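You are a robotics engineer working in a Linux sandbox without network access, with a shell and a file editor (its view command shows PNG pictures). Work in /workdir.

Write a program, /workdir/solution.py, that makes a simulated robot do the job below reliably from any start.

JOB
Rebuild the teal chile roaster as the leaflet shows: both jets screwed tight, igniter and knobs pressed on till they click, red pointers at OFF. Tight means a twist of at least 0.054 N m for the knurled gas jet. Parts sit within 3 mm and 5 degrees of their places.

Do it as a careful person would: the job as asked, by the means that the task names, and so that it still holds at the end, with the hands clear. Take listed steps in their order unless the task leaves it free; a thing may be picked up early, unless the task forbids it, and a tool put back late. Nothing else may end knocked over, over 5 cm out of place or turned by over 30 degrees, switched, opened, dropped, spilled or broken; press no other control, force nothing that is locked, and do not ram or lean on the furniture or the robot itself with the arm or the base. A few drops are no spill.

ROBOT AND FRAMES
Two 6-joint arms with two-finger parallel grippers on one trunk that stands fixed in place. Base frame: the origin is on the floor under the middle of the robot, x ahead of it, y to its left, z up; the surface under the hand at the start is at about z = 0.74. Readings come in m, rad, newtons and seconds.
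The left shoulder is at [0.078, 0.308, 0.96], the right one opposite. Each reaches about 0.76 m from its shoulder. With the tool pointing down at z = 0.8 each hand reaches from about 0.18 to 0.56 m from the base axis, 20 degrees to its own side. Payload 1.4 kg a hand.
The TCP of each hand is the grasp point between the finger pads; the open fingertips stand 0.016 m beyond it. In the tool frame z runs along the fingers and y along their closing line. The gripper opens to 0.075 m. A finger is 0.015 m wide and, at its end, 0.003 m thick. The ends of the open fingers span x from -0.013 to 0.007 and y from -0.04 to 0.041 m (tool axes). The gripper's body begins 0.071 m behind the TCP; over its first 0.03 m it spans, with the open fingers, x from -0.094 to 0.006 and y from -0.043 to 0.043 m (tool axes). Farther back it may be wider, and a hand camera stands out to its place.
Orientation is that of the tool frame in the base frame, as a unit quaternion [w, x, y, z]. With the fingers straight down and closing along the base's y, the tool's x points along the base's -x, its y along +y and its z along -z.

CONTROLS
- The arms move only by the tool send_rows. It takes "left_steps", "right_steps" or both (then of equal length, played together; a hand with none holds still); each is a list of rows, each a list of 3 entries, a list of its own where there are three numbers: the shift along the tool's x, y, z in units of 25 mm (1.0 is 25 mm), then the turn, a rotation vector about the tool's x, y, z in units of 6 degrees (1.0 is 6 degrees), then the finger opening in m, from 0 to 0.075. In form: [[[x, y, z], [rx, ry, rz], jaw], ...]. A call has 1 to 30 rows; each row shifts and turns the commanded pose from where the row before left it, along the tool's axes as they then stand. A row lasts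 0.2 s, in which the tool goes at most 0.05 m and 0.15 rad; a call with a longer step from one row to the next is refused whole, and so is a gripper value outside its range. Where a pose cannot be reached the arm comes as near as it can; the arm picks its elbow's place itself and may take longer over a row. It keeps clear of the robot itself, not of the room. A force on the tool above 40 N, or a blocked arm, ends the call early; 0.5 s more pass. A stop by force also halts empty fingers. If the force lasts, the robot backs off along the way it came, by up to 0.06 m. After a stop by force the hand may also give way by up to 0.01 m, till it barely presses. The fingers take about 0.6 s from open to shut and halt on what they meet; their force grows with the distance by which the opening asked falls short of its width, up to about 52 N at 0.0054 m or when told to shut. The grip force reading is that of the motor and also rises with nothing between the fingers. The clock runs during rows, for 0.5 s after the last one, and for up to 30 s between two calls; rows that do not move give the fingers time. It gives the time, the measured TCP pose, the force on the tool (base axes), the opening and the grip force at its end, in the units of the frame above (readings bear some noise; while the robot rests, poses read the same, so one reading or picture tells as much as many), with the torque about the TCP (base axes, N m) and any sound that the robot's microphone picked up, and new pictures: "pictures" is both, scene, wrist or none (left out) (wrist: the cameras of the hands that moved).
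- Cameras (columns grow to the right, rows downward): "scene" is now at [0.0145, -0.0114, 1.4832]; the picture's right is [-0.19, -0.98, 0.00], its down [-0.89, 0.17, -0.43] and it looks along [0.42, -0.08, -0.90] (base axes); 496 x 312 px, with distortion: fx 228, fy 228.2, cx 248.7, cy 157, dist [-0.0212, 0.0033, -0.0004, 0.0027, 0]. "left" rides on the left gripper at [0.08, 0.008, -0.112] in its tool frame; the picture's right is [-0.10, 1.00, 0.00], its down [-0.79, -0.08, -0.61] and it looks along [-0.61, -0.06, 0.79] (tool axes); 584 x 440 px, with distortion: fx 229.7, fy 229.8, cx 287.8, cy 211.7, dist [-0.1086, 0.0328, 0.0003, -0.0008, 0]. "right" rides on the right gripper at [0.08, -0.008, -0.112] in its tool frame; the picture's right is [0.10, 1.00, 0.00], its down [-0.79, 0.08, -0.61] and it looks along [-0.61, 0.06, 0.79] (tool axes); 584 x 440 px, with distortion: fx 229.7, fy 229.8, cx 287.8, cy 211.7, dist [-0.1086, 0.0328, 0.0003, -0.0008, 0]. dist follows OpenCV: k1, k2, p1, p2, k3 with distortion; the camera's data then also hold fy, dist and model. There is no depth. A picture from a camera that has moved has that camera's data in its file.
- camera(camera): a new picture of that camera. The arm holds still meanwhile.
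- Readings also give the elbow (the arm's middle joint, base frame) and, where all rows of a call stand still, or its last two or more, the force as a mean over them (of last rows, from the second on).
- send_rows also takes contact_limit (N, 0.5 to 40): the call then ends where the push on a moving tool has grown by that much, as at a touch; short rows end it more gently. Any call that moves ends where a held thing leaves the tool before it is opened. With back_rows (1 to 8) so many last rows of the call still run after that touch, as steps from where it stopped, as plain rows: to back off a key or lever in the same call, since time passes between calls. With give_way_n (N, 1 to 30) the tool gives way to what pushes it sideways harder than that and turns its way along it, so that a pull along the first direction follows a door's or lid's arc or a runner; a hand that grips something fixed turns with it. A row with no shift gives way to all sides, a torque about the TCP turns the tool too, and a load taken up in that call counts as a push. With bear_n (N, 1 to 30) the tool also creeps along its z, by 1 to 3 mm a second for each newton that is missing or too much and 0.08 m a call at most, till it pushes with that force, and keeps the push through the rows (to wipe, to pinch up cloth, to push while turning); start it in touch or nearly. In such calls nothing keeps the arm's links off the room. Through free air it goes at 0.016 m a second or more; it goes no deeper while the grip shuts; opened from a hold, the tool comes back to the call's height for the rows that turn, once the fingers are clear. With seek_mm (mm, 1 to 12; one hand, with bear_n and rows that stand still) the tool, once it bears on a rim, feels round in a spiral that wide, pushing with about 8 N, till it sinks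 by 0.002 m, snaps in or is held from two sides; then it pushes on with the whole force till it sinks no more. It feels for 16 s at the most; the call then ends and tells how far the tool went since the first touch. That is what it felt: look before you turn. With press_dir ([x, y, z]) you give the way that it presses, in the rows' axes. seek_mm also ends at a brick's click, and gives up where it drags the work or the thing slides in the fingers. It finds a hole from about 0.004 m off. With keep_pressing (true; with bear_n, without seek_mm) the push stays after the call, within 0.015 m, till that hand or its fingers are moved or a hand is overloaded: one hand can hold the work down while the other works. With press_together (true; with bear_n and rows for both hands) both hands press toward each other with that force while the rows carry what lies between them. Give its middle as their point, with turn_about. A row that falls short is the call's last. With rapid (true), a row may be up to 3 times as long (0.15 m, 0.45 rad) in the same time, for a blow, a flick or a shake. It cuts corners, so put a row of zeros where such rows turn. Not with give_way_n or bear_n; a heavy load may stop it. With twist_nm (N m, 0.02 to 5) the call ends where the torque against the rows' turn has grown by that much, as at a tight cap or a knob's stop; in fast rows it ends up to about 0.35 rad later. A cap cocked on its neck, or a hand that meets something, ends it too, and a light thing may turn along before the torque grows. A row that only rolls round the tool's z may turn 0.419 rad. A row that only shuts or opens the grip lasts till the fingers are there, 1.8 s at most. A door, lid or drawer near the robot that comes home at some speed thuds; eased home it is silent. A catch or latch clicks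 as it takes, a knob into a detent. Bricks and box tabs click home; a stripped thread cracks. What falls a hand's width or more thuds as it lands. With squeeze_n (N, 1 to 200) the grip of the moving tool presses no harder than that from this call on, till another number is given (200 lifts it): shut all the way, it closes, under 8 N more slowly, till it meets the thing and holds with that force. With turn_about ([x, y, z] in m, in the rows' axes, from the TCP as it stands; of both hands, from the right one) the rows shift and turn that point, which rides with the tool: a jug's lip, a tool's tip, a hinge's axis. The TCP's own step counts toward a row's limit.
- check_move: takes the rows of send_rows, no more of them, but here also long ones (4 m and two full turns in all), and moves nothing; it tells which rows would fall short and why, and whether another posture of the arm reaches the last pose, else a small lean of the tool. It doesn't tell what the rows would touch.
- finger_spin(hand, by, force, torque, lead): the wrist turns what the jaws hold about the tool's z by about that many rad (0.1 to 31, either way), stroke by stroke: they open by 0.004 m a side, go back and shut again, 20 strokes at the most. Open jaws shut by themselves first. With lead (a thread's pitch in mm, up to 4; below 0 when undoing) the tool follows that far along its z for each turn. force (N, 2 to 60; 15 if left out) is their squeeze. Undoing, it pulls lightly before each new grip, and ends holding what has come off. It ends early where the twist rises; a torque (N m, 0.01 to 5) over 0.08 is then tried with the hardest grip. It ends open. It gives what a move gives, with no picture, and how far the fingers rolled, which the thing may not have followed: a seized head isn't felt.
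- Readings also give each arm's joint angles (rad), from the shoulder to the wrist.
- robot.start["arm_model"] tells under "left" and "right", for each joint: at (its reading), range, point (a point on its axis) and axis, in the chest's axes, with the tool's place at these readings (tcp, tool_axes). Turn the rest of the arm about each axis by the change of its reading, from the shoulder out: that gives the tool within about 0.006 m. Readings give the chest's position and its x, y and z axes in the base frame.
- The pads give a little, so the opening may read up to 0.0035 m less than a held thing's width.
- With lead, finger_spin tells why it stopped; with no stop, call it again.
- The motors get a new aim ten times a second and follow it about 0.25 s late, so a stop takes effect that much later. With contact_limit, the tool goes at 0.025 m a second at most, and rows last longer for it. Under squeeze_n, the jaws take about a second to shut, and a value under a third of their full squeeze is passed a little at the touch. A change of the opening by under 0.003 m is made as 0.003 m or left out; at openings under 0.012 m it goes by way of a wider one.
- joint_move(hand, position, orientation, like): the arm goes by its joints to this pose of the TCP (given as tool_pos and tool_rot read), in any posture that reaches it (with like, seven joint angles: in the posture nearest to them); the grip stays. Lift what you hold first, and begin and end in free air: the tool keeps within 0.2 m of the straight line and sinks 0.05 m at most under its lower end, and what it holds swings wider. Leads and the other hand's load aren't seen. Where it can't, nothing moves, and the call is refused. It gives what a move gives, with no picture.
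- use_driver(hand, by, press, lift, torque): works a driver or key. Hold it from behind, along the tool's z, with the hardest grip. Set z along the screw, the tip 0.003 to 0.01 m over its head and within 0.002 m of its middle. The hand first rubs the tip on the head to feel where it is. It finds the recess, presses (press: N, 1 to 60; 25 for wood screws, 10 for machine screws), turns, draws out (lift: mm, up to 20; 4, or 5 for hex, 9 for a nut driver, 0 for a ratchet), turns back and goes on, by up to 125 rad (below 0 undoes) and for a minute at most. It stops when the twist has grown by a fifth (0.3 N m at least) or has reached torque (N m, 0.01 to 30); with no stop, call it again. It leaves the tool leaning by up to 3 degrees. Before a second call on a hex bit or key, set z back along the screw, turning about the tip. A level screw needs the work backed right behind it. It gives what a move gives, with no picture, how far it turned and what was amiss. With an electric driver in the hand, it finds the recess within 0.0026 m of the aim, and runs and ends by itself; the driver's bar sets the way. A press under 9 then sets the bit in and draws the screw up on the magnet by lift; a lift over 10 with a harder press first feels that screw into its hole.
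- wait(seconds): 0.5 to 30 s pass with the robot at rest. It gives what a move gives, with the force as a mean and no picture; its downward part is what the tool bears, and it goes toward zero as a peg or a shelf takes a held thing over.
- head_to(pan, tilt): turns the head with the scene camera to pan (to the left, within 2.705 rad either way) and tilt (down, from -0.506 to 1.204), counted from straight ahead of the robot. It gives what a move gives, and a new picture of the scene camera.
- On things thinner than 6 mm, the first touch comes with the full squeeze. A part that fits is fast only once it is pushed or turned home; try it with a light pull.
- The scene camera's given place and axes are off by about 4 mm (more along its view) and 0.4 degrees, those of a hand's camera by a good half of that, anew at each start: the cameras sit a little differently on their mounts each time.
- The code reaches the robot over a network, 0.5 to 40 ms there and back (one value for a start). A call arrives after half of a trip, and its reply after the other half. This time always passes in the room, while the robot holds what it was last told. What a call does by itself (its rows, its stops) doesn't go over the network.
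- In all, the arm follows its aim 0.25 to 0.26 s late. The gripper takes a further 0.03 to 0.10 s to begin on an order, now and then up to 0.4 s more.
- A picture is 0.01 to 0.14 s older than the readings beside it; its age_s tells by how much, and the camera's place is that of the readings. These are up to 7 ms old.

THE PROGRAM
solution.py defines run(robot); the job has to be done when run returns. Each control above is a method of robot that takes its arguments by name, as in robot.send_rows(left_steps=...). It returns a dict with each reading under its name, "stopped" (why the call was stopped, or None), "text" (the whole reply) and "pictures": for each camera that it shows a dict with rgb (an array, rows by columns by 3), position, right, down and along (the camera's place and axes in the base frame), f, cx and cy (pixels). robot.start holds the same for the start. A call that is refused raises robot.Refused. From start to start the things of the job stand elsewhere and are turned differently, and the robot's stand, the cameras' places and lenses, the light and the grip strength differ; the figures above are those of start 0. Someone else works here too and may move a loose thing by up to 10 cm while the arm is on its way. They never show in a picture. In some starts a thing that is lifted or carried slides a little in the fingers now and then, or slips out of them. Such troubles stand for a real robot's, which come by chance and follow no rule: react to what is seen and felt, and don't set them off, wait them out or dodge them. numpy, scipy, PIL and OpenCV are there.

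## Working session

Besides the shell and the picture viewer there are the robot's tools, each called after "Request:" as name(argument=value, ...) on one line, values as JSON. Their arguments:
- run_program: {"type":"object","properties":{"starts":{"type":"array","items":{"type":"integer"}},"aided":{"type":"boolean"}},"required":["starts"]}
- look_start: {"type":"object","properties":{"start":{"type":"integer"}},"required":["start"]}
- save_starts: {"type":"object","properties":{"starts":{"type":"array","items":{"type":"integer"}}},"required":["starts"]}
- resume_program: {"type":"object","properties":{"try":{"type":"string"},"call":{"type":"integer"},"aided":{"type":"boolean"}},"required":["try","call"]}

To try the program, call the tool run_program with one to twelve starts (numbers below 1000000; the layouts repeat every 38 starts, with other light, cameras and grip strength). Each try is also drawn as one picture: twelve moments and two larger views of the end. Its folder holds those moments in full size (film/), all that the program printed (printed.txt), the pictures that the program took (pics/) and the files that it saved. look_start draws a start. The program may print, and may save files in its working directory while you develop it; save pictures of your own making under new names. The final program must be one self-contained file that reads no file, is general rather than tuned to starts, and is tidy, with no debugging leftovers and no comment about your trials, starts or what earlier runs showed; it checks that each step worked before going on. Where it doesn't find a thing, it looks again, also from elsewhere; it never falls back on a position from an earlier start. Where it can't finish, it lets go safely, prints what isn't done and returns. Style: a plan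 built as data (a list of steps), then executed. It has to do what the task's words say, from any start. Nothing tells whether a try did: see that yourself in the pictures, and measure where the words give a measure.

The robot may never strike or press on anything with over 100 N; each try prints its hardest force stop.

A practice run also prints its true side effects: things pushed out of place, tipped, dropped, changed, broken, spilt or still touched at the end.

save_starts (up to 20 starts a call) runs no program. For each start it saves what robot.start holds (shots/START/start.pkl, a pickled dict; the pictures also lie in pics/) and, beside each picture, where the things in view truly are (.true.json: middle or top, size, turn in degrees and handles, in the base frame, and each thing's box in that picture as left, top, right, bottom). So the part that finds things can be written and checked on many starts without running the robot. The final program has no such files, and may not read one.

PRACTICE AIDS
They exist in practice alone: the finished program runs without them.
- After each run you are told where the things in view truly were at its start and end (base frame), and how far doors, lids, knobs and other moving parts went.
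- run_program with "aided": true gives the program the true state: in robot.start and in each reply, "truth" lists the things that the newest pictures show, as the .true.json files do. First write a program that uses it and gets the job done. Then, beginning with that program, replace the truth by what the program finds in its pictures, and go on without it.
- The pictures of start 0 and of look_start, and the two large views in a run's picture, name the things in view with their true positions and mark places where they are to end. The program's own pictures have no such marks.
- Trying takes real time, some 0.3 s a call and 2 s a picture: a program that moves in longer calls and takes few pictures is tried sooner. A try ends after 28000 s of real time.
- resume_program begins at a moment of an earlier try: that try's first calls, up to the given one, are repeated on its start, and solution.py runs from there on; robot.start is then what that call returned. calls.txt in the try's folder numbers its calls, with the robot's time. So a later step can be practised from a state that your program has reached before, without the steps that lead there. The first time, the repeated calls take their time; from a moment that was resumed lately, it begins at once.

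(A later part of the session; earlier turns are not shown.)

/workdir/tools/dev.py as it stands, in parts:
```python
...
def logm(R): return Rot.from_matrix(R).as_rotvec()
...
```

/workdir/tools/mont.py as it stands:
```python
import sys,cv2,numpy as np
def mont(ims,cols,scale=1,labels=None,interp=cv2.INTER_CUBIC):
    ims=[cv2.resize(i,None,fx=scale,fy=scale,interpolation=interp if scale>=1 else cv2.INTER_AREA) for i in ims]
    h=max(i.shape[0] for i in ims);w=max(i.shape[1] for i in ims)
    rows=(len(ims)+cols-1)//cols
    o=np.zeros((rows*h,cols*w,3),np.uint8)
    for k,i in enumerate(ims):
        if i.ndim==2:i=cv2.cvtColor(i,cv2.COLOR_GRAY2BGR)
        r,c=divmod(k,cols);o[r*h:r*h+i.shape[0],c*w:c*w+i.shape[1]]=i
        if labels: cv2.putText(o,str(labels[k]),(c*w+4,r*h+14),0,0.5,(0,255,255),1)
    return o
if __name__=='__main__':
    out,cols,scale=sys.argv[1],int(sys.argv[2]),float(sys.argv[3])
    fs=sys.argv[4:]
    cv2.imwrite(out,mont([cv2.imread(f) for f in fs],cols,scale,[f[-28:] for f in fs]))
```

Request:
run_program(starts=[31], aided=true)

```text
start 31: the program ran to its end; ended at 57 s after 28 calls; force stops 0; side effects: none; picture: runs/006_start31/film.png
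truly, at the start (base frame, m): chile roaster middle [0.573, 0.0, 0.779], turned -90.0 degrees; burner body middle [0.647, 0.221, 0.767], turned -90.0 degrees; large flame ring middle [0.647, 0.367, 0.753], turned -90.0 degrees; large flame cover middle [0.498, 0.365, 0.752], turned -90.0 degrees; small flame ring middle [0.378, 0.204, 0.747], turned 166.0 degrees; small flame cover middle [0.53, 0.255, 0.753], turned -90.0 degrees; pan support middle [0.469, -0.289, 0.784], turned 177.0 degrees; pan support middle [0.467, -0.329, 0.784], turned 177.0 degrees; pan support middle [0.465, -0.369, 0.784], turned 177.0 degrees; pan support middle [0.463, -0.409, 0.784], turned 177.0 degrees; roasting screen middle [0.622, -0.3, 0.758], turned -90.0 degrees; knurled gas jet middle [0.432, -0.187, 0.77], turned -93.0 degrees; knurled gas jet middle [0.478, -0.189, 0.77], turned -93.0 degrees; spark igniter middle [0.398, -0.252, 0.746], turned -104.0 degrees; gas knob middle [0.445, 0.187, 0.76], turned -65.0 degrees; gas knob middle [0.445, 0.259, 0.76], turned -125.0 degrees
truly, at the end (base frame, m): chile roaster middle [0.573, 0.0, 0.779], turned -90.0 degrees; burner body middle [0.647, 0.221, 0.767], turned -90.0 degrees; large flame ring middle [0.647, 0.367, 0.753], turned -90.0 degrees; large flame cover middle [0.498, 0.365, 0.752], turned -90.0 degrees; small flame ring middle [0.378, 0.204, 0.747], turned 166.0 degrees; small flame cover middle [0.53, 0.255, 0.753], turned -90.0 degrees; pan support middle [0.469, -0.289, 0.784], turned 177.0 degrees; pan support middle [0.467, -0.329, 0.784], turned 177.0 degrees; pan support middle [0.465, -0.369, 0.784], turned 177.0 degrees; pan support middle [0.463, -0.409, 0.784], turned 177.0 degrees; roasting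 screen middle [0.622, -0.3, 0.758], turned -90.0 degrees; knurled gas jet middle [0.432, -0.187, 0.77], turned -93.0 degrees; knurled gas jet middle [0.478, -0.189, 0.77], turned -93.0 degrees; spark igniter middle [0.398, -0.252, 0.746], turned -104.0 degrees; gas knob middle [0.445, 0.187, 0.76], turned -65.0 degrees; gas knob middle [0.445, 0.259, 0.76], turned -125.0 degrees
0.7 -0.4] F [-0.3, 0.0, 0.4] T [0.02, -0.06, 0.02] w 0.075 g 0.0 
#10 t18.6 go right p [500.6 -50.4 895.8] lag [-0.6  0.4  4.2] [ 0.5 -0.4  0.4] F [0.4, -0.1, -0.9] T [0.03, 0.02, -0.04] w 0.075 g 0.1 
#11 t20.8 go right p [559.  -50.5 876.4] lag [1.  0.5 3.6] [ 0.5 -0.7  0.4] F [2.5, 1.0, -0.4] T [-0.02, 0.03, -0.04] w 0.075 g 0.1 
#12 t25.3 go right p [ 401.3 -299.7  949.2] lag [-1.3 -0.3  0.8] [ 0.3 -0.1 -0.4] F [3.7, 0.6, 0.0] T [-0.01, 0.0, 0.05] w 0.075 g 0.0 
#13 t27.8 go right p [ 659.9 -300.   903.2] lag [ 0.1  0.  -3.2] [0.1 0.  0.1] F [0.4, -0.1, 1.9] T [0.0, 0.12, -0.02] w 0.075 g 0.1 
#14 t29.2 go right p [ 740.4 -299.5  882.2] lag [-0.4 -0.5 -2.2] [ 0.1 -0.1  0.1] F [1.9, -0.3, 0.3] T [0.0, 0.06, -0.04] w 0.075 g 0.1 
#15 t30.3 go right p [ 739.8 -362.2  885.3] lag [ 0.2  2.2 -5.3] [0.1 0.2 0.5] F [0.8, 0.1, 0.6] T [0.0, 0.03, -0.09] w 0.075 g 0.1 
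#16 t31.6 go right p [ 722.1 -301.   926. ] lag [-2.1  1.   4. ] [ 0.4 -0.6  0. ] F [2.5, -0.7, -1.0] T [-0.01, 0.01, 0.03] w 0.075 g 0.0 
#17 t35.4 go right p [ 300.8 -400.8  979.2] lag [-0.8  0.8  0.8] [-0.2 -0.4 -0.2] F [0.2, 0.6, -1.1] T [-0.01, -0.03, -0.03] w 0.075 g 0.1 
#18 t37.9 go left p [453.3 199.6 950.2] lag [-3.3  0.4 -0.2] [-0.1  0.4 -0.4] F [-3.7, 0.9, -0.9] T [-0.01, -0.01, 0.02] w 0.075 g 0.0 
#19 t39.9 go left p [520.8  50.3 901.8] lag [-0.8 -0.3 -1.8] [ 0.3  0.  -0.6] F [0.9, -1.2, 0.8] T [0.02, 0.0, 0.05] w 0.075 g 0.0 
#20 t41.2 go left p [579.3  -0.3 883.7] lag [ 0.7  0.3 -3.7] [ 0.1  0.  -0.3] F [-13.5, 7.3, -1.9] T [-0.03, -0.07, -0.04] w 0.075 g 0.1 
#21 t42.5 go left p [630.3 -28.7 863.9] lag [-0.3 -1.3 -3.9] [ 0.  -0.  -0.2] F [-4.1, 2.1, 0.1] T [-0.01, -0.06, 0.02] w 0.075 g 0.1 
#22 t43.9 go left p [681.3  30.1 862.5] lag [-1.3 -0.1 -2.5] [-0.1  0.3 -0.1] F [2.0, -1.6, 0.5] T [0.02, 0.0, 0.0] w 0.075 g 0.0 
#23 t45.6 go left p [558.9  20.8 847. ] lag [ 1.1 -0.8  3. ] [-0.1 -0.2 -0.1] F [4.9, -2.0, -1.0] T [0.04, 0.06, -0.03] w 0.075 g 0.1 
#24 t47.1 go left p [500.5  33.1 838.9] lag [-0.5 -3.1  1.1] [ 0.1 -0.2 -0.3] F [-11.7, 6.0, -1.7] T [0.04, -0.1, 0.04] w 0.075 g 0.0 
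#25 t49.1 go left p [500.1  30.2 847.8] lag [-0.1 -0.2  2.2] [-0.2 -0.4 -0.1] F [6.6, -3.3, -0.4] T [0.05, 0.08, -0.04] w 0.075 g 0.1 
#26 t51.8 go left p [500.6  50.8 902.2] lag [-0.6 -0.8 -2.2] [ 0.5  0.2 -0.5] F [-3.2, 2.8, -1.1] T [-0.01, -0.02, 0.0] w 0.075 g 0.1 
#27 t56.0 go left p [300.2 400.2 979.5] lag [-0.2 -0.2  0.5] [-0.2 -0.4  0.3] F [2.6, 1.1, 0.8] T [-0.04, 0.02, -0.06] w 0.075 g 0.1
```

```bash
cd /workdir; ls runs/006_start31/pics | grep png | tr '\n' ' '; python3 - <<'E'
import cv2,sys,glob
sys.path.insert(0,'tools')
from mont import mont
fs=sorted(glob.glob('runs/006_start31/pics/*_right.png'))
ims=[cv2.rotate(cv2.imread(f),cv2.ROTATE_180)[160:] for f in fs[2:16]]
cv2.imwrite('v/a.png',mont(ims[:10],3,1.14,[f[-13:] for f in fs[2:]]))
cv2.imwrite('v/b.png',mont([ims[10],ims[11],ims[12],ims[13]],2,1.7))
E
```

```text
000_left.png 000_right.png 000_scene.png 001_right.png 002_right.png 003_right.png 005_right.png 006_right.png 007_right.png 008_right.png 010_right.png 011_right.png 012_right.png 014_right.png 017_right.png 018_right.png 019_right.png 021_right.png 024_left.png 025_left.png 026_left.png 028_left.png 029_left.png 030_left.png 031_left.png 033_left.png 034_left.png 037_scene.png 
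```

View /workdir/v/a.png

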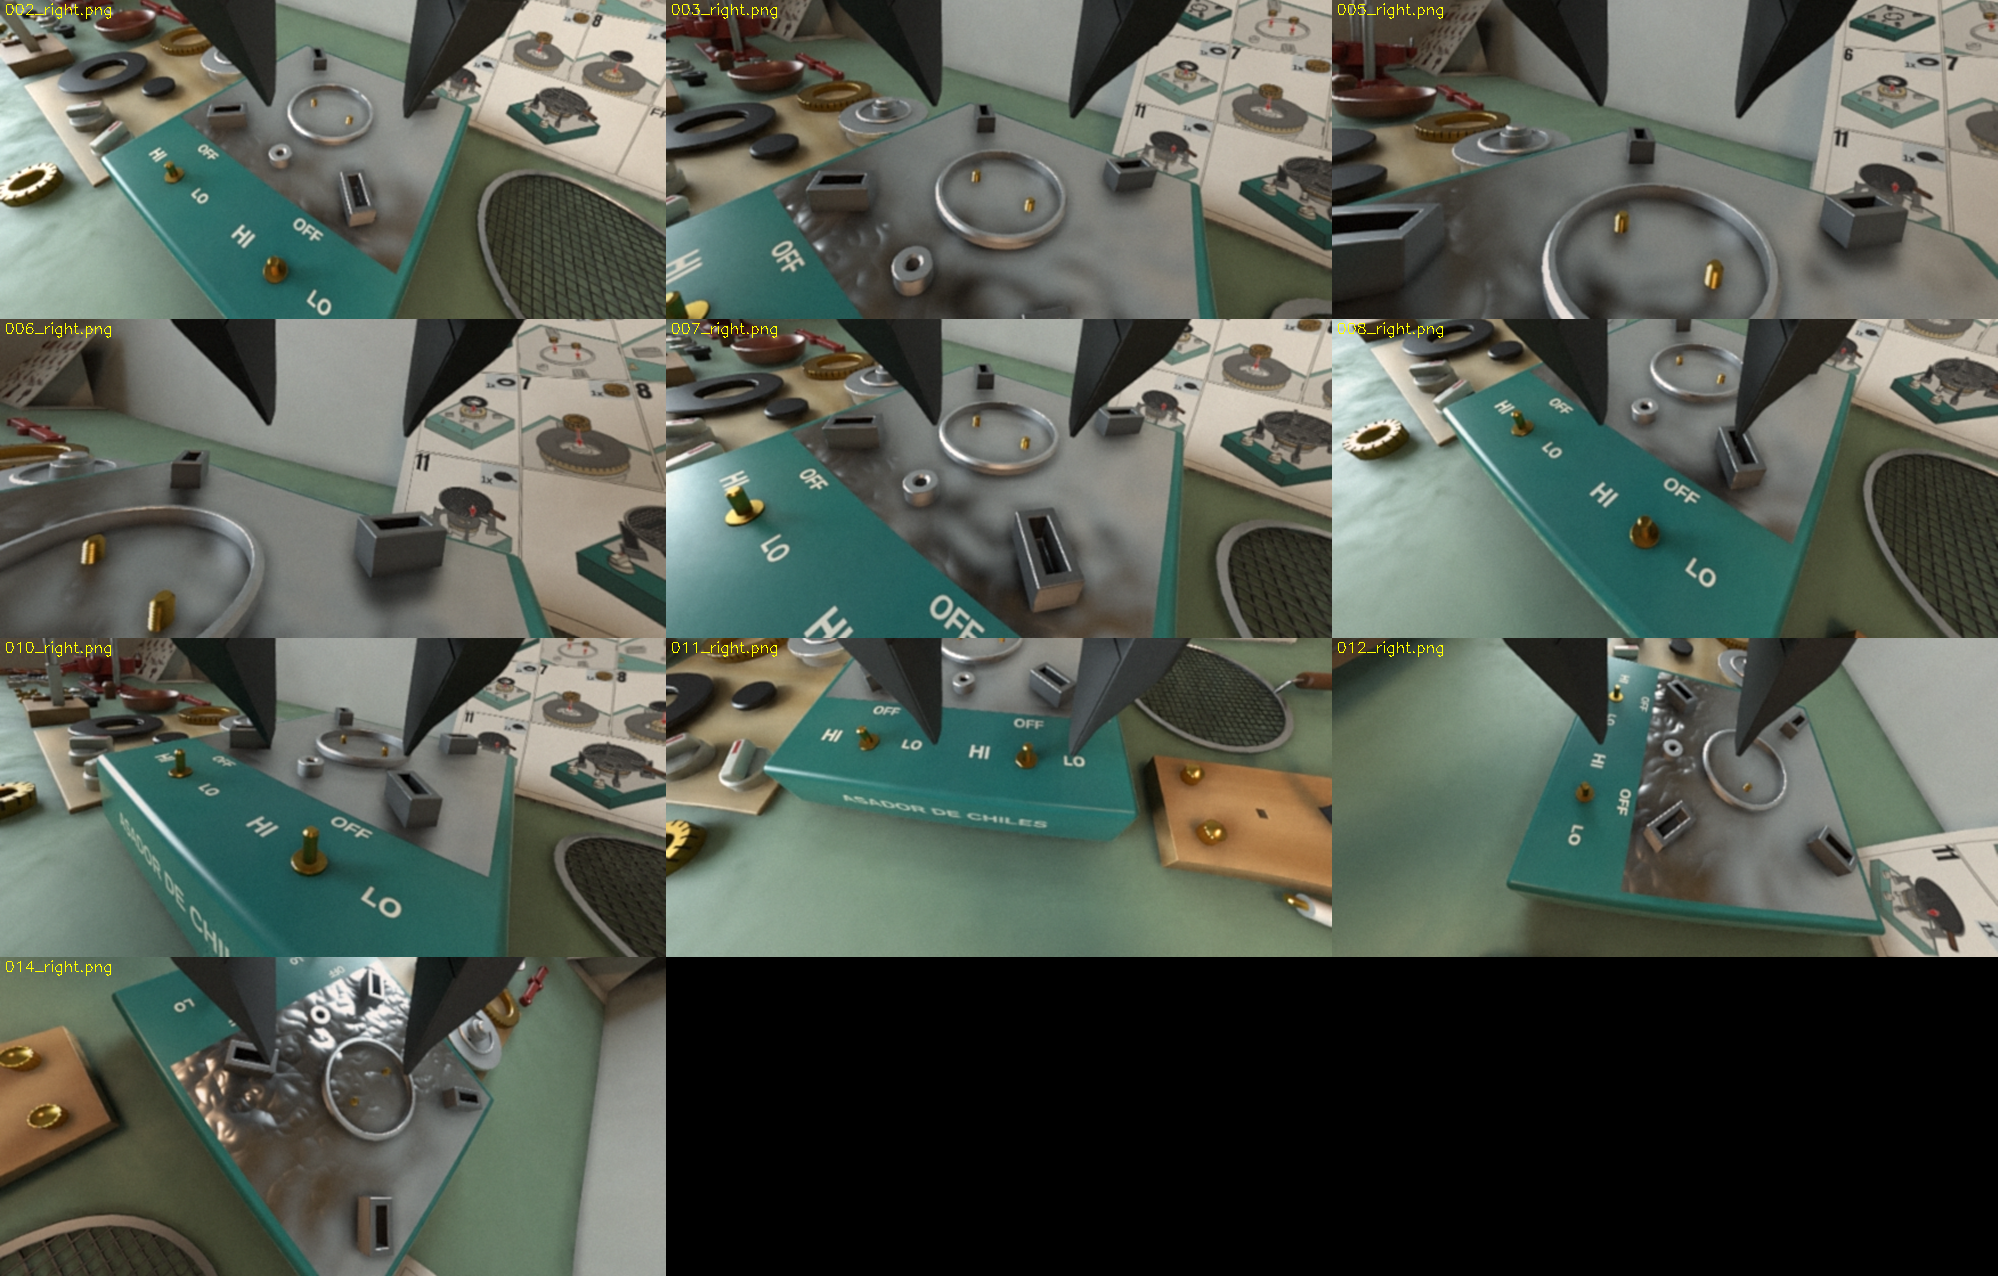

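View /workdir/v/b.png

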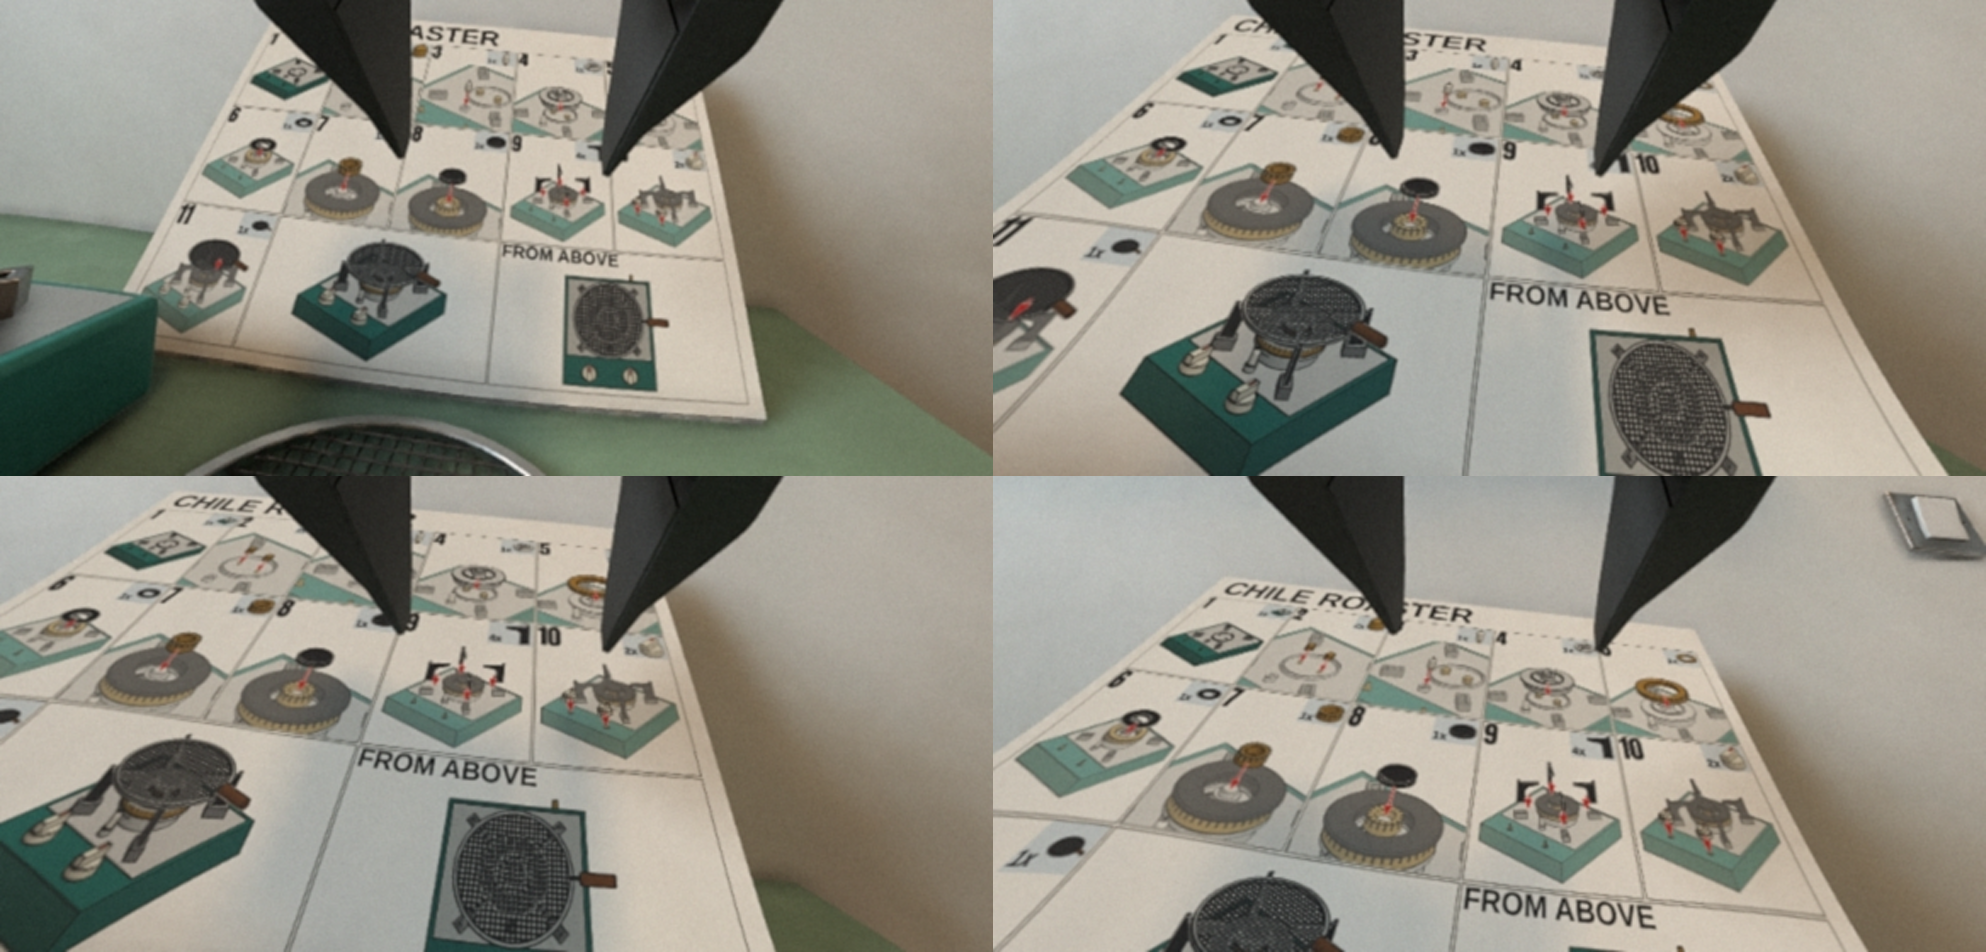

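```bash
cd /workdir; cat > tools/vis.py <<'E'
import numpy as np, cv2, pickle
from dev import *
from mont import mont
class Cam:
    def __init__(s,pic):
        s.rgb=pic['rgb']; s.p=np.array(pic['position'],float)
        s.R=Rot.from_matrix(np.array([pic['right'],pic['down'],pic['along']]).T).as_matrix()
        s.f=np.array([pic['f'],pic.get('fy',pic['f'])]); s.c=np.array([pic['cx'],pic['cy']]); s.d=np.array(pic.get('dist',np.zeros(5)),float)
    def proj(s,X,p=None,R=None):
        Y=(np.asarray(X,float)-(s.p if p is None else p))@(s.R if R is None else R)
        z=np.maximum(Y[...,2],1e-3); x=Y[...,0]/z; y=Y[...,1]/z; r2=x*x+y*y
        k1,k2,p1,p2,k3=s.d; g=1+r2*(k1+r2*(k2+r2*k3))
        return np.stack([x*g+2*p1*x*y+p2*(r2+2*x*x),y*g+p1*(r2+2*y*y)+2*p2*x*y],-1)*s.f+s.c
    def ray(s,uv):
        uv=np.asarray(uv,float); K=np.array([[s.f[0],0,s.c[0]],[0,s.f[1],s.c[1]],[0,0,1]])
        n=cv2.undistortPointsIter(uv.reshape(-1,1,2),K,s.d,None,None,(3,30,1e-9)).reshape(uv.shape)
        return np.concatenate([n,np.ones(n.shape[:-1]+(1,))],-1)@s.R.T
    def onz(s,uv,z):
        r=s.ray(uv); return s.p+r*((z-s.p[2])/r[...,2])[...,None]
    def top(s,x0,x1,y0,y1,z,res):
        xs=np.arange(x1,x0,-res); ys=np.arange(y1,y0,-res)
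        X=np.stack(np.broadcast_arrays(xs[:,None],ys[None,:],z),-1)
        uv=s.proj(X).astype(np.float32)
        return cv2.remap(s.rgb,uv[...,0],uv[...,1],cv2.INTER_CUBIC)
def grid(im,x0,x1,y0,y1,res,step=0.02):
    im=im.copy();o=im.copy()
    for x in np.arange(np.ceil(x0/step)*step,x1,step):
        r=int(round((x1-x)/res)); cv2.line(o,(0,r),(im.shape[1],r),(255,255,0),1); cv2.putText(im,f'{x*1000:.0f}',(0,r),0,0.4,(255,255,0));cv2.putText(o,f'{x*1000:.0f}',(0,r),0,0.4,(255,255,0))
    for y in np.arange(np.ceil(y0/step)*step,y1,step):
        c=int(round((y1-y)/res)); cv2.line(o,(c,0),(c,im.shape[0]),(255,255,0),1); cv2.putText(im,f'{y*1000:.0f}',(c,10),0,0.35,(255,255,0));cv2.putText(o,f'{y*1000:.0f}',(c,10),0,0.35,(255,255,0))
    return cv2.addWeighted(im,0.75,o,0.25,0)
def save(f,im): cv2.imwrite('/workdir/v/'+f,im[...,::-1])
def load(run):
    import glob
    return pickle.load(open(glob.glob(f'/workdir/runs/{run:03d}_*/log.pkl')[0],'rb'))
E
cd tools; python3 - <<'E'
from vis import *
L=load(6)
ims=[]
for i,h in((2,'right'),(10,'right'),(11,'right'),(19,'left'),(26,'left'),(28,'scene')):
    c=Cam(L[i][2]['pictures'][h]); b=(0.41,0.73,-0.15,0.15)
    ims.append(grid(c.top(*b,0.80,0.0005),*b,0.0005))
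save('a.png',mont(ims,3))
E
```

```text
(no output)
```

View /workdir/v/a.png

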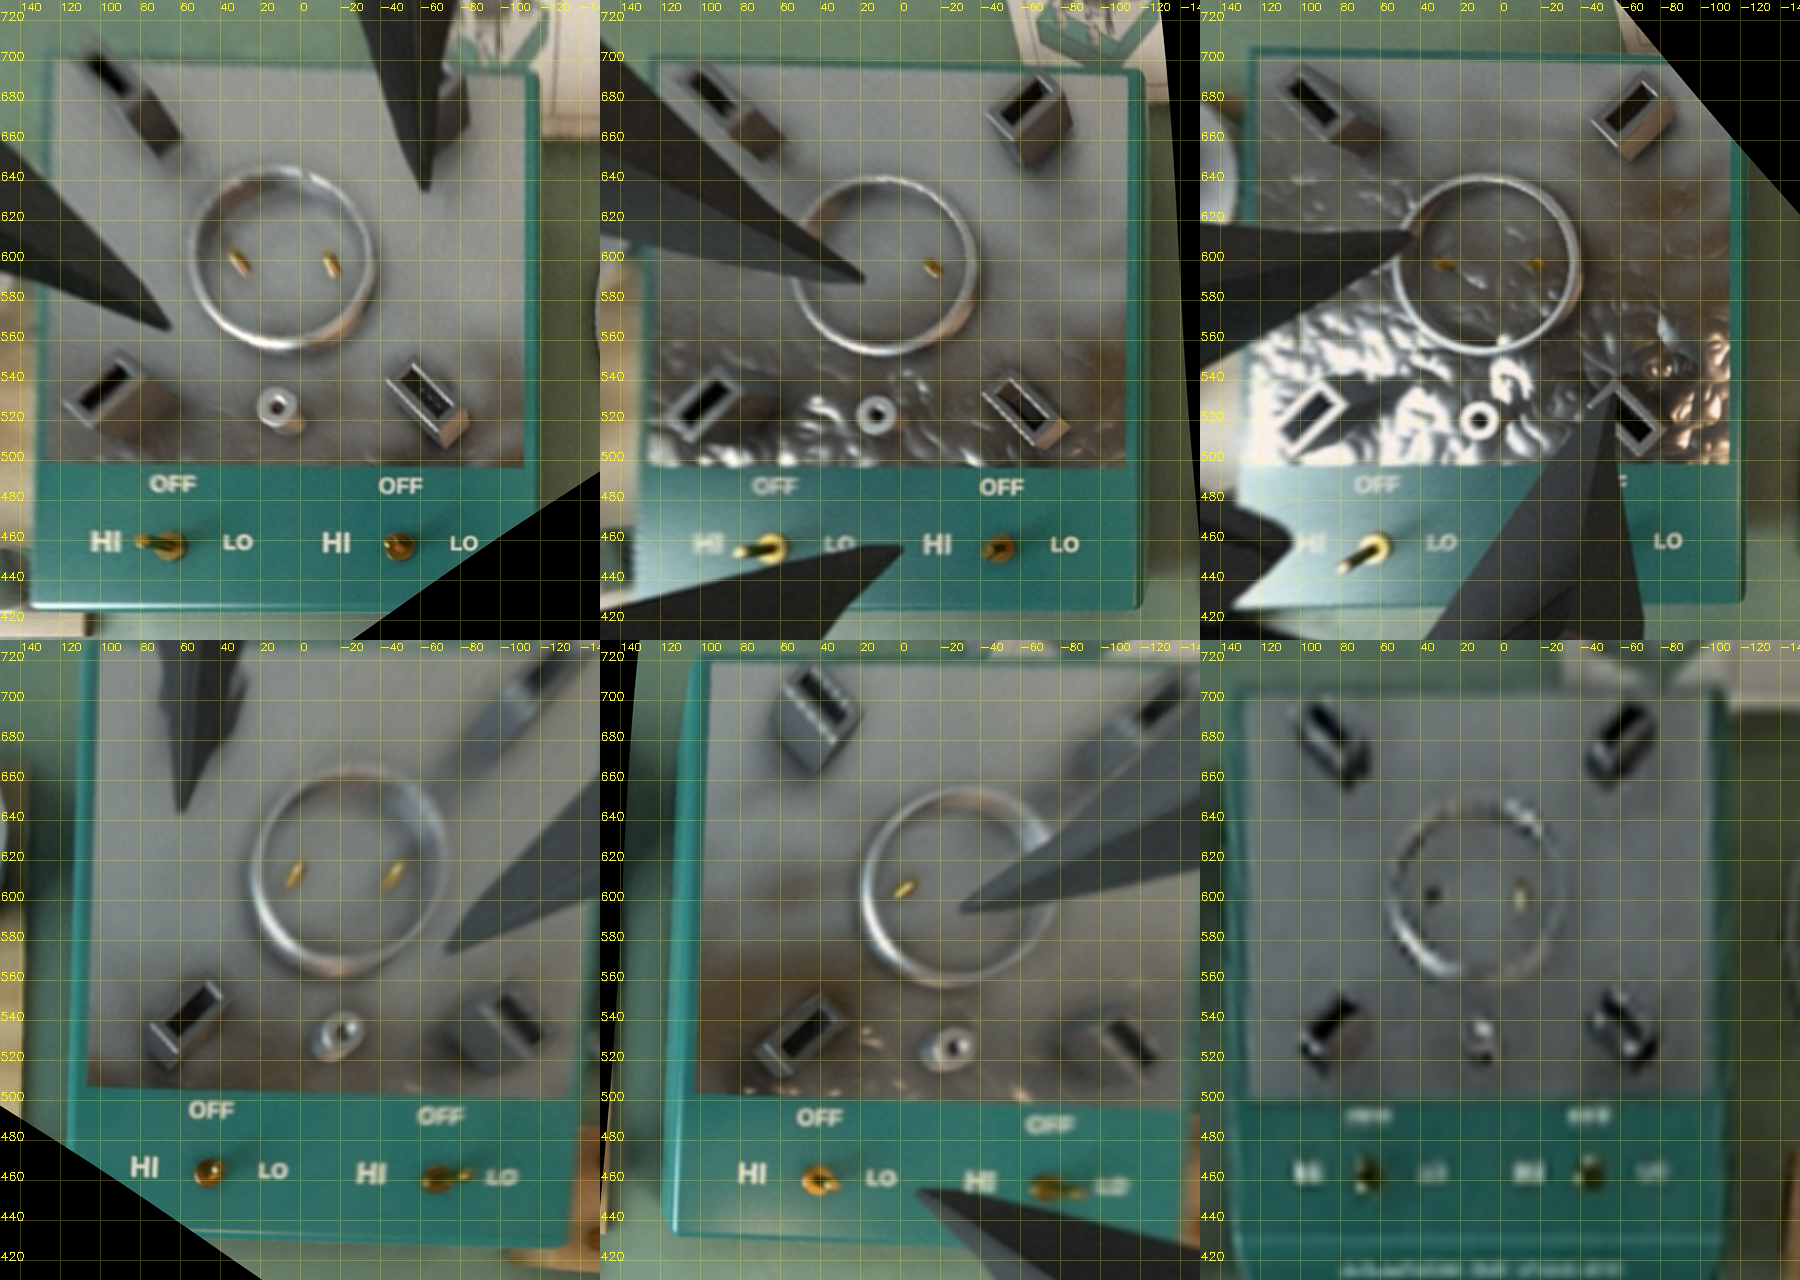

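```bash
cd /workdir/tools; cat > eng.py <<'E'
import numpy as np, cv2
from vis import *
def channels(rgb):
    f=cv2.GaussianBlur(rgb.astype(np.float32),(0,0),0.7); r,g,b=f[...,0],f[...,1],f[...,2]
    s=(r+g+b)/3+12
    return np.dstack([np.log(s),(g+b-2*r)/(2*s),(r+0.5*g-1.5*b)/(1.5*s),(r-g)/s]).astype(np.float32)
LUM,TEAL,GOLD,RED=range(4)
def seg(a,b,kind,step=0.004):
    a,b=np.array(a,float),np.array(b,float); n=max(1,int(round(np.linalg.norm(b-a)/step))) if np.isscalar(step) and step<1 else int(step)
    t=(np.arange(n)+0.5)/n
    return np.hstack([a+t[:,None]*(b-a),np.tile((b-a)/np.linalg.norm(b-a),(n,1)),np.tile(kind,(n,1))])
def circ(c,r,kind,n,ry=None):
    a=(np.arange(n)+.5)*2*np.pi/n; z=0*a; ry=ry or r
    T=np.c_[-r*np.sin(a),ry*np.cos(a),z]
    return np.hstack([np.array(c)+np.c_[r*np.cos(a),ry*np.sin(a),z],T/np.linalg.norm(T,axis=1)[:,None],np.tile(kind,(n,1))])
def poly(P,kind,ns): return np.vstack([seg(P[i],P[(i+1)%len(P)],kind,ns[i]) for i in range(len(P))])
# kind = (channel, order, sign): sign>0: the channel is higher on the left of the tangent (inside of a CCW loop)
def measure(cam,ch,X,T,K,L,mask=None):
    u=cam.proj(X); t=cam.proj(X+1e-4*T)-u; tl=np.linalg.norm(t,axis=1); t/=tl[:,None]+1e-12
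    n=np.c_[t[:,1],-t[:,0]]
    s=np.arange(-L-2,L+2.01,0.5)
    prof=0
    for k in(-1,0,1):
        P=(u[:,None]+s[None,:,None]*n[:,None]+k*0.8*t[:,None]).astype(np.float32)
        prof=prof+cv2.remap(ch,P[...,0],P[...,1],cv2.INTER_LINEAR,borderMode=cv2.BORDER_REPLICATE)/3
    prof=prof[np.arange(len(X)),:,K[:,0].astype(int)]
    d1=prof[:,5:-1]-prof[:,1:-5]; d2=prof[:,3:-3]-0.5*(prof[:,6:]+prof[:,:-6])
    r=np.where(K[:,1:2]==1,d1,d2); r=np.where(K[:,2:3]==0,abs(r),r*K[:,2:3]); ss=s[3:-3]
    peak=(r[:,1:-1]>=r[:,:-2])&(r[:,1:-1]>r[:,2:])
    sc=np.where(peak,r[:,1:-1]*np.exp(-0.5*(ss[1:-1]/(0.7*L))**2),0); i=sc.argmax(1)+1; a=np.arange(len(X))
    y0,y1,y2=r[a,i-1],r[a,i],r[a,i+1]
    off=ss[i]+0.25*(y0-y2)/np.minimum(y0-2*y1+y2,-1e-9)
    H,W=ch.shape[:2]
    Y=(X-cam.p)@cam.R
    vis=(u[:,0]>3)&(u[:,0]<W-4)&(u[:,1]>3)&(u[:,1]<H-4)&(Y[:,2]>0.02)&(np.hypot(Y[:,0],Y[:,1])<1.9*Y[:,2])
    if mask is not None:
        ui=np.clip(u.round().astype(int),0,[W-1,H-1]); vis&=~mask[ui[:,1],ui[:,0]]
    w=np.where(vis&(sc.max(1)>0),np.clip(y1/0.15,0,1)**2,0)
    return u,n,np.where(w>0,off,0),w,vis
def fit(cam,ch,M,p,R,sig,Ls=(8,5,3,2,2),mask=None):
    """apparent pose (p,R) of model M"""
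    p0,R0=p.copy(),R.copy(); W0=np.diag(1/np.array(sig)**2)
    for L in Ls:
        m=M(R.T@(cam.p-p)) if callable(M) else M
        X=m[:,:3]@R.T+p
        u,n,off,w,vis=measure(cam,ch,X,m[:,3:6]@R.T,m[:,6:9],L,mask)
        g=np.stack([((cam.proj(X+1e-4*e)-u)*n).sum(1)/1e-4 for e in np.eye(3)],1)
        J=np.hstack([g,np.cross(X-p,g)]); x=np.zeros(6); e0=np.r_[p-p0,logm(R@R0.T)]
        for it in range(6):
            res=off-J@x; c=max(0.6,L*0.6*0.7**it); ww=w/(1+(res/c)**2)**2
            A=J.T@(J*ww[:,None])
            x=np.linalg.solve(A+W0,J.T@(ww*off)-W0@e0)
        p=p+x[:3]; R=rv(x[3:])@R
    res=off-J@x
    return p,R,dict(m=m,u=u,n=n,off=off,w=w,ww=ww,vis=vis,res=res,A=A,score=(w*(abs(res)<1)).sum()/max(1,vis.sum()))
def draw(cam,m,p,R,info=None,scale=2):
    im=cv2.resize(cam.rgb,None,fx=scale,fy=scale,interpolation=cv2.INTER_CUBIC)
    X=m[:,:3]@R.T+p; u=cam.proj(X)
    for i,q in enumerate(u):
        if not np.isfinite(q).all() or abs(q).max()>2000: continue
        col=(255,0,255)
        if info is not None:
            if not info['vis'][i]: continue
            col=(0,255,0) if info['w'][i]>0.2 and abs(info['res'][i])<1 else (255,0,0)
        cv2.circle(im,tuple((((q+.5)*scale-.5)*8).round().astype(int)),6,col,-1,cv2.LINE_AA,3)
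    return im
G0=dict(pf=-0.100,pb=0.100,pw=0.119,ro=0.046,ri=0.042,rh=0.007,ix=-0.078,ih=0.009,ir=0.0035,iR=0.009,s0=0.092,s1=0.118,sw=0.0046,sh=0.016,vx=-0.14,vy=0.056,wr=0.008,wh=0.002,pz=0.0,
        ox=-0.110,oy=0.0,oh=0.0031,hx=0.0005,hy=0.032,hh=0.0046,lx=0.0005,ly=-0.032,lh=0.003)
def roaster(g):
    M=[poly([[g['pf'],-g['pw'],g['pz']],[g['pb'],-g['pw'],g['pz']],[g['pb'],g['pw'],g['pz']],[g['pf'],g['pw'],g['pz']]],(TEAL,1,-1),[30,36,30,60])]
    M+=[circ([0,0,g['rh']],g['ro'],(LUM,1,0),48),circ([0,0,g['rh']],g['ri'],(LUM,1,0),48),circ([g['ix'],0,g['ih']],g['ir'],(LUM,1,-1),10),circ([g['ix'],0,g['ih']],g['iR'],(LUM,1,0),16)]
    for a in (45,135,225,315):
        P=np.array([[g['s0'],-g['sw'],g['sh']],[g['s1'],-g['sw'],g['sh']],[g['s1'],g['sw'],g['sh']],[g['s0'],g['sw'],g['sh']]])@Rz(a).T
        M.append(poly(P,(LUM,1,-1),[8,3,8,3]))
    for s in(1,-1):
        y=s*g['vy']
        M.append(circ([g['vx'],y,g['wh']],g['wr'],(GOLD,1,1),16))
        k=(LUM,2,1)
        x,yy,h=g['vx']+g['hx'],y+g['hy'],g['hh']
        for d in(0.0058,-0.0008,-0.0058): M.append(seg([x-h,yy+d,0],[x+h,yy+d,0],k,3))
        M.append(seg([x,yy+0.004,0],[x,yy+0.001,0],k,2))
        x,yy,h=g['vx']+g['lx'],y+g['ly'],g['lh']
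        M+=[seg([x-h,yy+0.006,0],[x+h,yy+0.006,0],k,2),seg([x-h,yy+0.005,0],[x-h,yy+0.001,0],k,2),circ([x,yy-0.0035,0],h,k,8)]
        x,yy,h=g['ox'],y+g['oy'],g['oh']
        M.append(circ([x,yy+0.007,0],h,k,8))
        for d in(0.0005,-0.0065): M+=[seg([x-h,yy+d,0],[x+h,yy+d,0],k,2),seg([x+h,yy+d-.001,0],[x+h,yy+d-0.0045,0],k,2)]
    return np.vstack(M)
def coarse(cam,ch,m,p,R,rng,mask=None,step=0.003):
    best=[]
    for dx in np.arange(-rng,rng+1e-6,step):
        for dy in np.arange(-rng,rng+1e-6,step):
            X=m[:,:3]@R.T+p+[dx,dy,0]
            u,n,off,w,vis=measure(cam,ch,X,m[:,3:6]@R.T,m[:,6:9],3,mask)
            best.append(((w*(m[:,8]!=0)).sum(),dx,dy))
    best.sort(reverse=True); return [p+[b[1],b[2],0] for b in best[:6]]
def dark_mask(cam):
    d=(cv2.GaussianBlur(cam.rgb,(0,0),1).astype(int)); m=((d.max(2)<95)&(np.ptp(d,axis=2)<16)).astype(np.uint8); m[:185]=0
    m=cv2.morphologyEx(m,cv2.MORPH_OPEN,np.ones((5,5),np.uint8))
    n,lab=cv2.connectedComponents(m); keep=np.isin(lab,np.unique(lab[300:,150:450]))&(lab>0)
    return cv2.dilate(keep.astype(np.uint8),np.ones((9,9),np.uint8))>0
E
cat > geo1.py <<'E'
from eng import *
out=[];ims=[]
M=roaster(G0)
for run,idx in((6,list(range(1,12))+list(range(18,27))),(5,list(range(1,14))+list(range(20,29)))):
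    L=load(run)
    for i in idx:
        r=L[i][2]; h=list(r['pictures'])[0]; cam=Cam(r['pictures'][h]); ch=channels(cam.rgb); mask=dark_mask(cam)
        best=None
        for p in coarse(cam,ch,M,np.array([0.6,0,0.8]),np.eye(3),0.03,mask,0.004):
            f=fit(cam,ch,M,p,np.eye(3),[.01]*3+[.05]*3,(10,8,6,4,3,2,2),mask)
            if best is None or f[2]['score']>best[2]['score']: best=f
        p,R,info=best
        print(run,i,h,(p*1000).round(1),np.degrees(logm(R)).round(1),round(info['score'],2),info['vis'].sum())
        out.append((run,i,h,p,R,info['score']))
        ims.append(draw(cam,M,p,R,info)[:520][::-1,::-1])
pickle.dump(out,open('geo1.pkl','wb'))
save('a.png',mont([ims[i] for i in(1,2,5,9,12,13)],2,0.85))
E
time python3 geo1.py
```

```text
6 1 right [598.4   5.9 799. ] [ 0.6  0.7 -0.8] 0.74 300
6 2 right [597.7   6.2 796.6] [ 1.1  1.4 -0.1] 0.62 436
6 3 right [597.4   6.2 799.6] [0.8 0.9 0.1] 0.49 329
6 4 right [601.3   7.4 799.3] [1.7 0.  0.3] 0.45 202
6 5 right [595.2   9.9 800.8] [ 0.6 -1.9 -2.4] 0.51 154
6 6 right [598.    5.4 799.7] [ 1.1  0.9 -0. ] 0.54 406
6 7 right [598.6   4.6 797.9] [ 1.7  1.2 -0.4] 0.63 309
6 8 right [601.6   6.7 799.5] [1.2 0.7 0.2] 0.53 420
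6 9 right [600.8   1.7 796.3] [ 1.4  1.6 -0.6] 0.6 230
6 10 right [597.3   6.1 797.2] [ 0.5 -0.4 -0.7] 0.64 434
6 11 right [599.8   3.9 799.6] [-0.2  0.1 -0.2] 0.54 343
6 18 left [600.  -11.  804.5] [ 1.  -1.1 -2. ] 0.5 181
6 19 left [603.  -14.2 805.2] [-0.5 -1.7 -1.6] 0.55 423
6 20 left [600.7 -11.8 807.7] [-0.2 -2.7 -1.5] 0.47 341
6 21 left [627.  -21.  797.1] [-4.  -2.8 -2. ] 0.2 264
6 22 left [625.5 -26.  797.5] [-1.4 -2.4  0.5] 0.18 201
6 23 left [600.9 -11.5 803. ] [ 1.1 -1.1 -1.2] 0.4 373
6 24 left [600.9 -12.7 806. ] [-1.2 -1.9 -1.4] 0.54 324
6 25 left [604.3 -12.7 807.2] [-0.2 -0.8 -1. ] 0.34 379
6 26 left [599.  -18.5 805.7] [-0.4 -1.6 -1.9] 0.56 402
5 1 right [582.5  11.1 785. ] [-1.   3.   3.8] 0.83 284
5 2 right [580.1   2.6 772.3] [-2.4  3.5  3.6] 0.68 388
5 3 right [598.1   4.2 787.7] [-1.7  2.3  3.8] 0.64 372
5 4 right [601.6  -0.9 789.3] [-1.4  1.6  3.6] 0.46 317
5 5 right [573.9 -24.6 803.8] [-2.2 -0.2  0.5] 0.24 175
5 6 right [594.5  -2.5 791.3] [-3.9 -0.4  1.7] 0.54 171
5 7 right [596.4   7.3 787.8] [-1.4  1.9  3.9] 0.6 388
5 8 right [594.5  12.5 785.6] [0.1 3.  4.4] 0.75 193
5 9 right [601.8   8.7 785.8] [-1.7  1.8  3.2] 0.6 321
5 10 right [586.6   5.5 792.1] [-2.5  2.4  3.6] 0.37 476
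5 11 right [595.5   8.5 785.9] [-0.6  2.8  3.7] 0.84 188
5 12 right [588.1  12.3 784.7] [-2.   1.7  3.6] 0.76 333
5 13 right [579.6  12.6 784.1] [-2.   0.5  3. ] 0.71 337
5 20 left [589.7  -4.  794.8] [-0.7  2.4  0.4] 0.79 297
5 21 left [590.3   0.4 794.8] [-0.4  2.4  0.2] 0.7 385
5 22 left [591.9   1.  796.1] [-0.4  1.9 -0.3] 0.63 399
5 23 left [592.7   1.5 795.1] [-0.3  2.1 -0.1] 0.51 253
5 24 left [590.3   3.4 795.9] [ 0.4 -0.8  1. ] 0.56 159
5 25 left [593.   -0.7 793.9] [-1.1  2.5 -0.4] 0.67 374
5 26 left [594.4   1.4 793.4] [-1.3  2.9  0.4] 0.75 235
5 27 left [595.8  -1.2 787.4] [-1.   2.5 -0.8] 0.59 424
5 28 left [593.4   3.6 792.4] [0.3 1.5 0.5] 0.75 384
real	0m20.164s
user	0m19.668s
sys	0m0.391s
```

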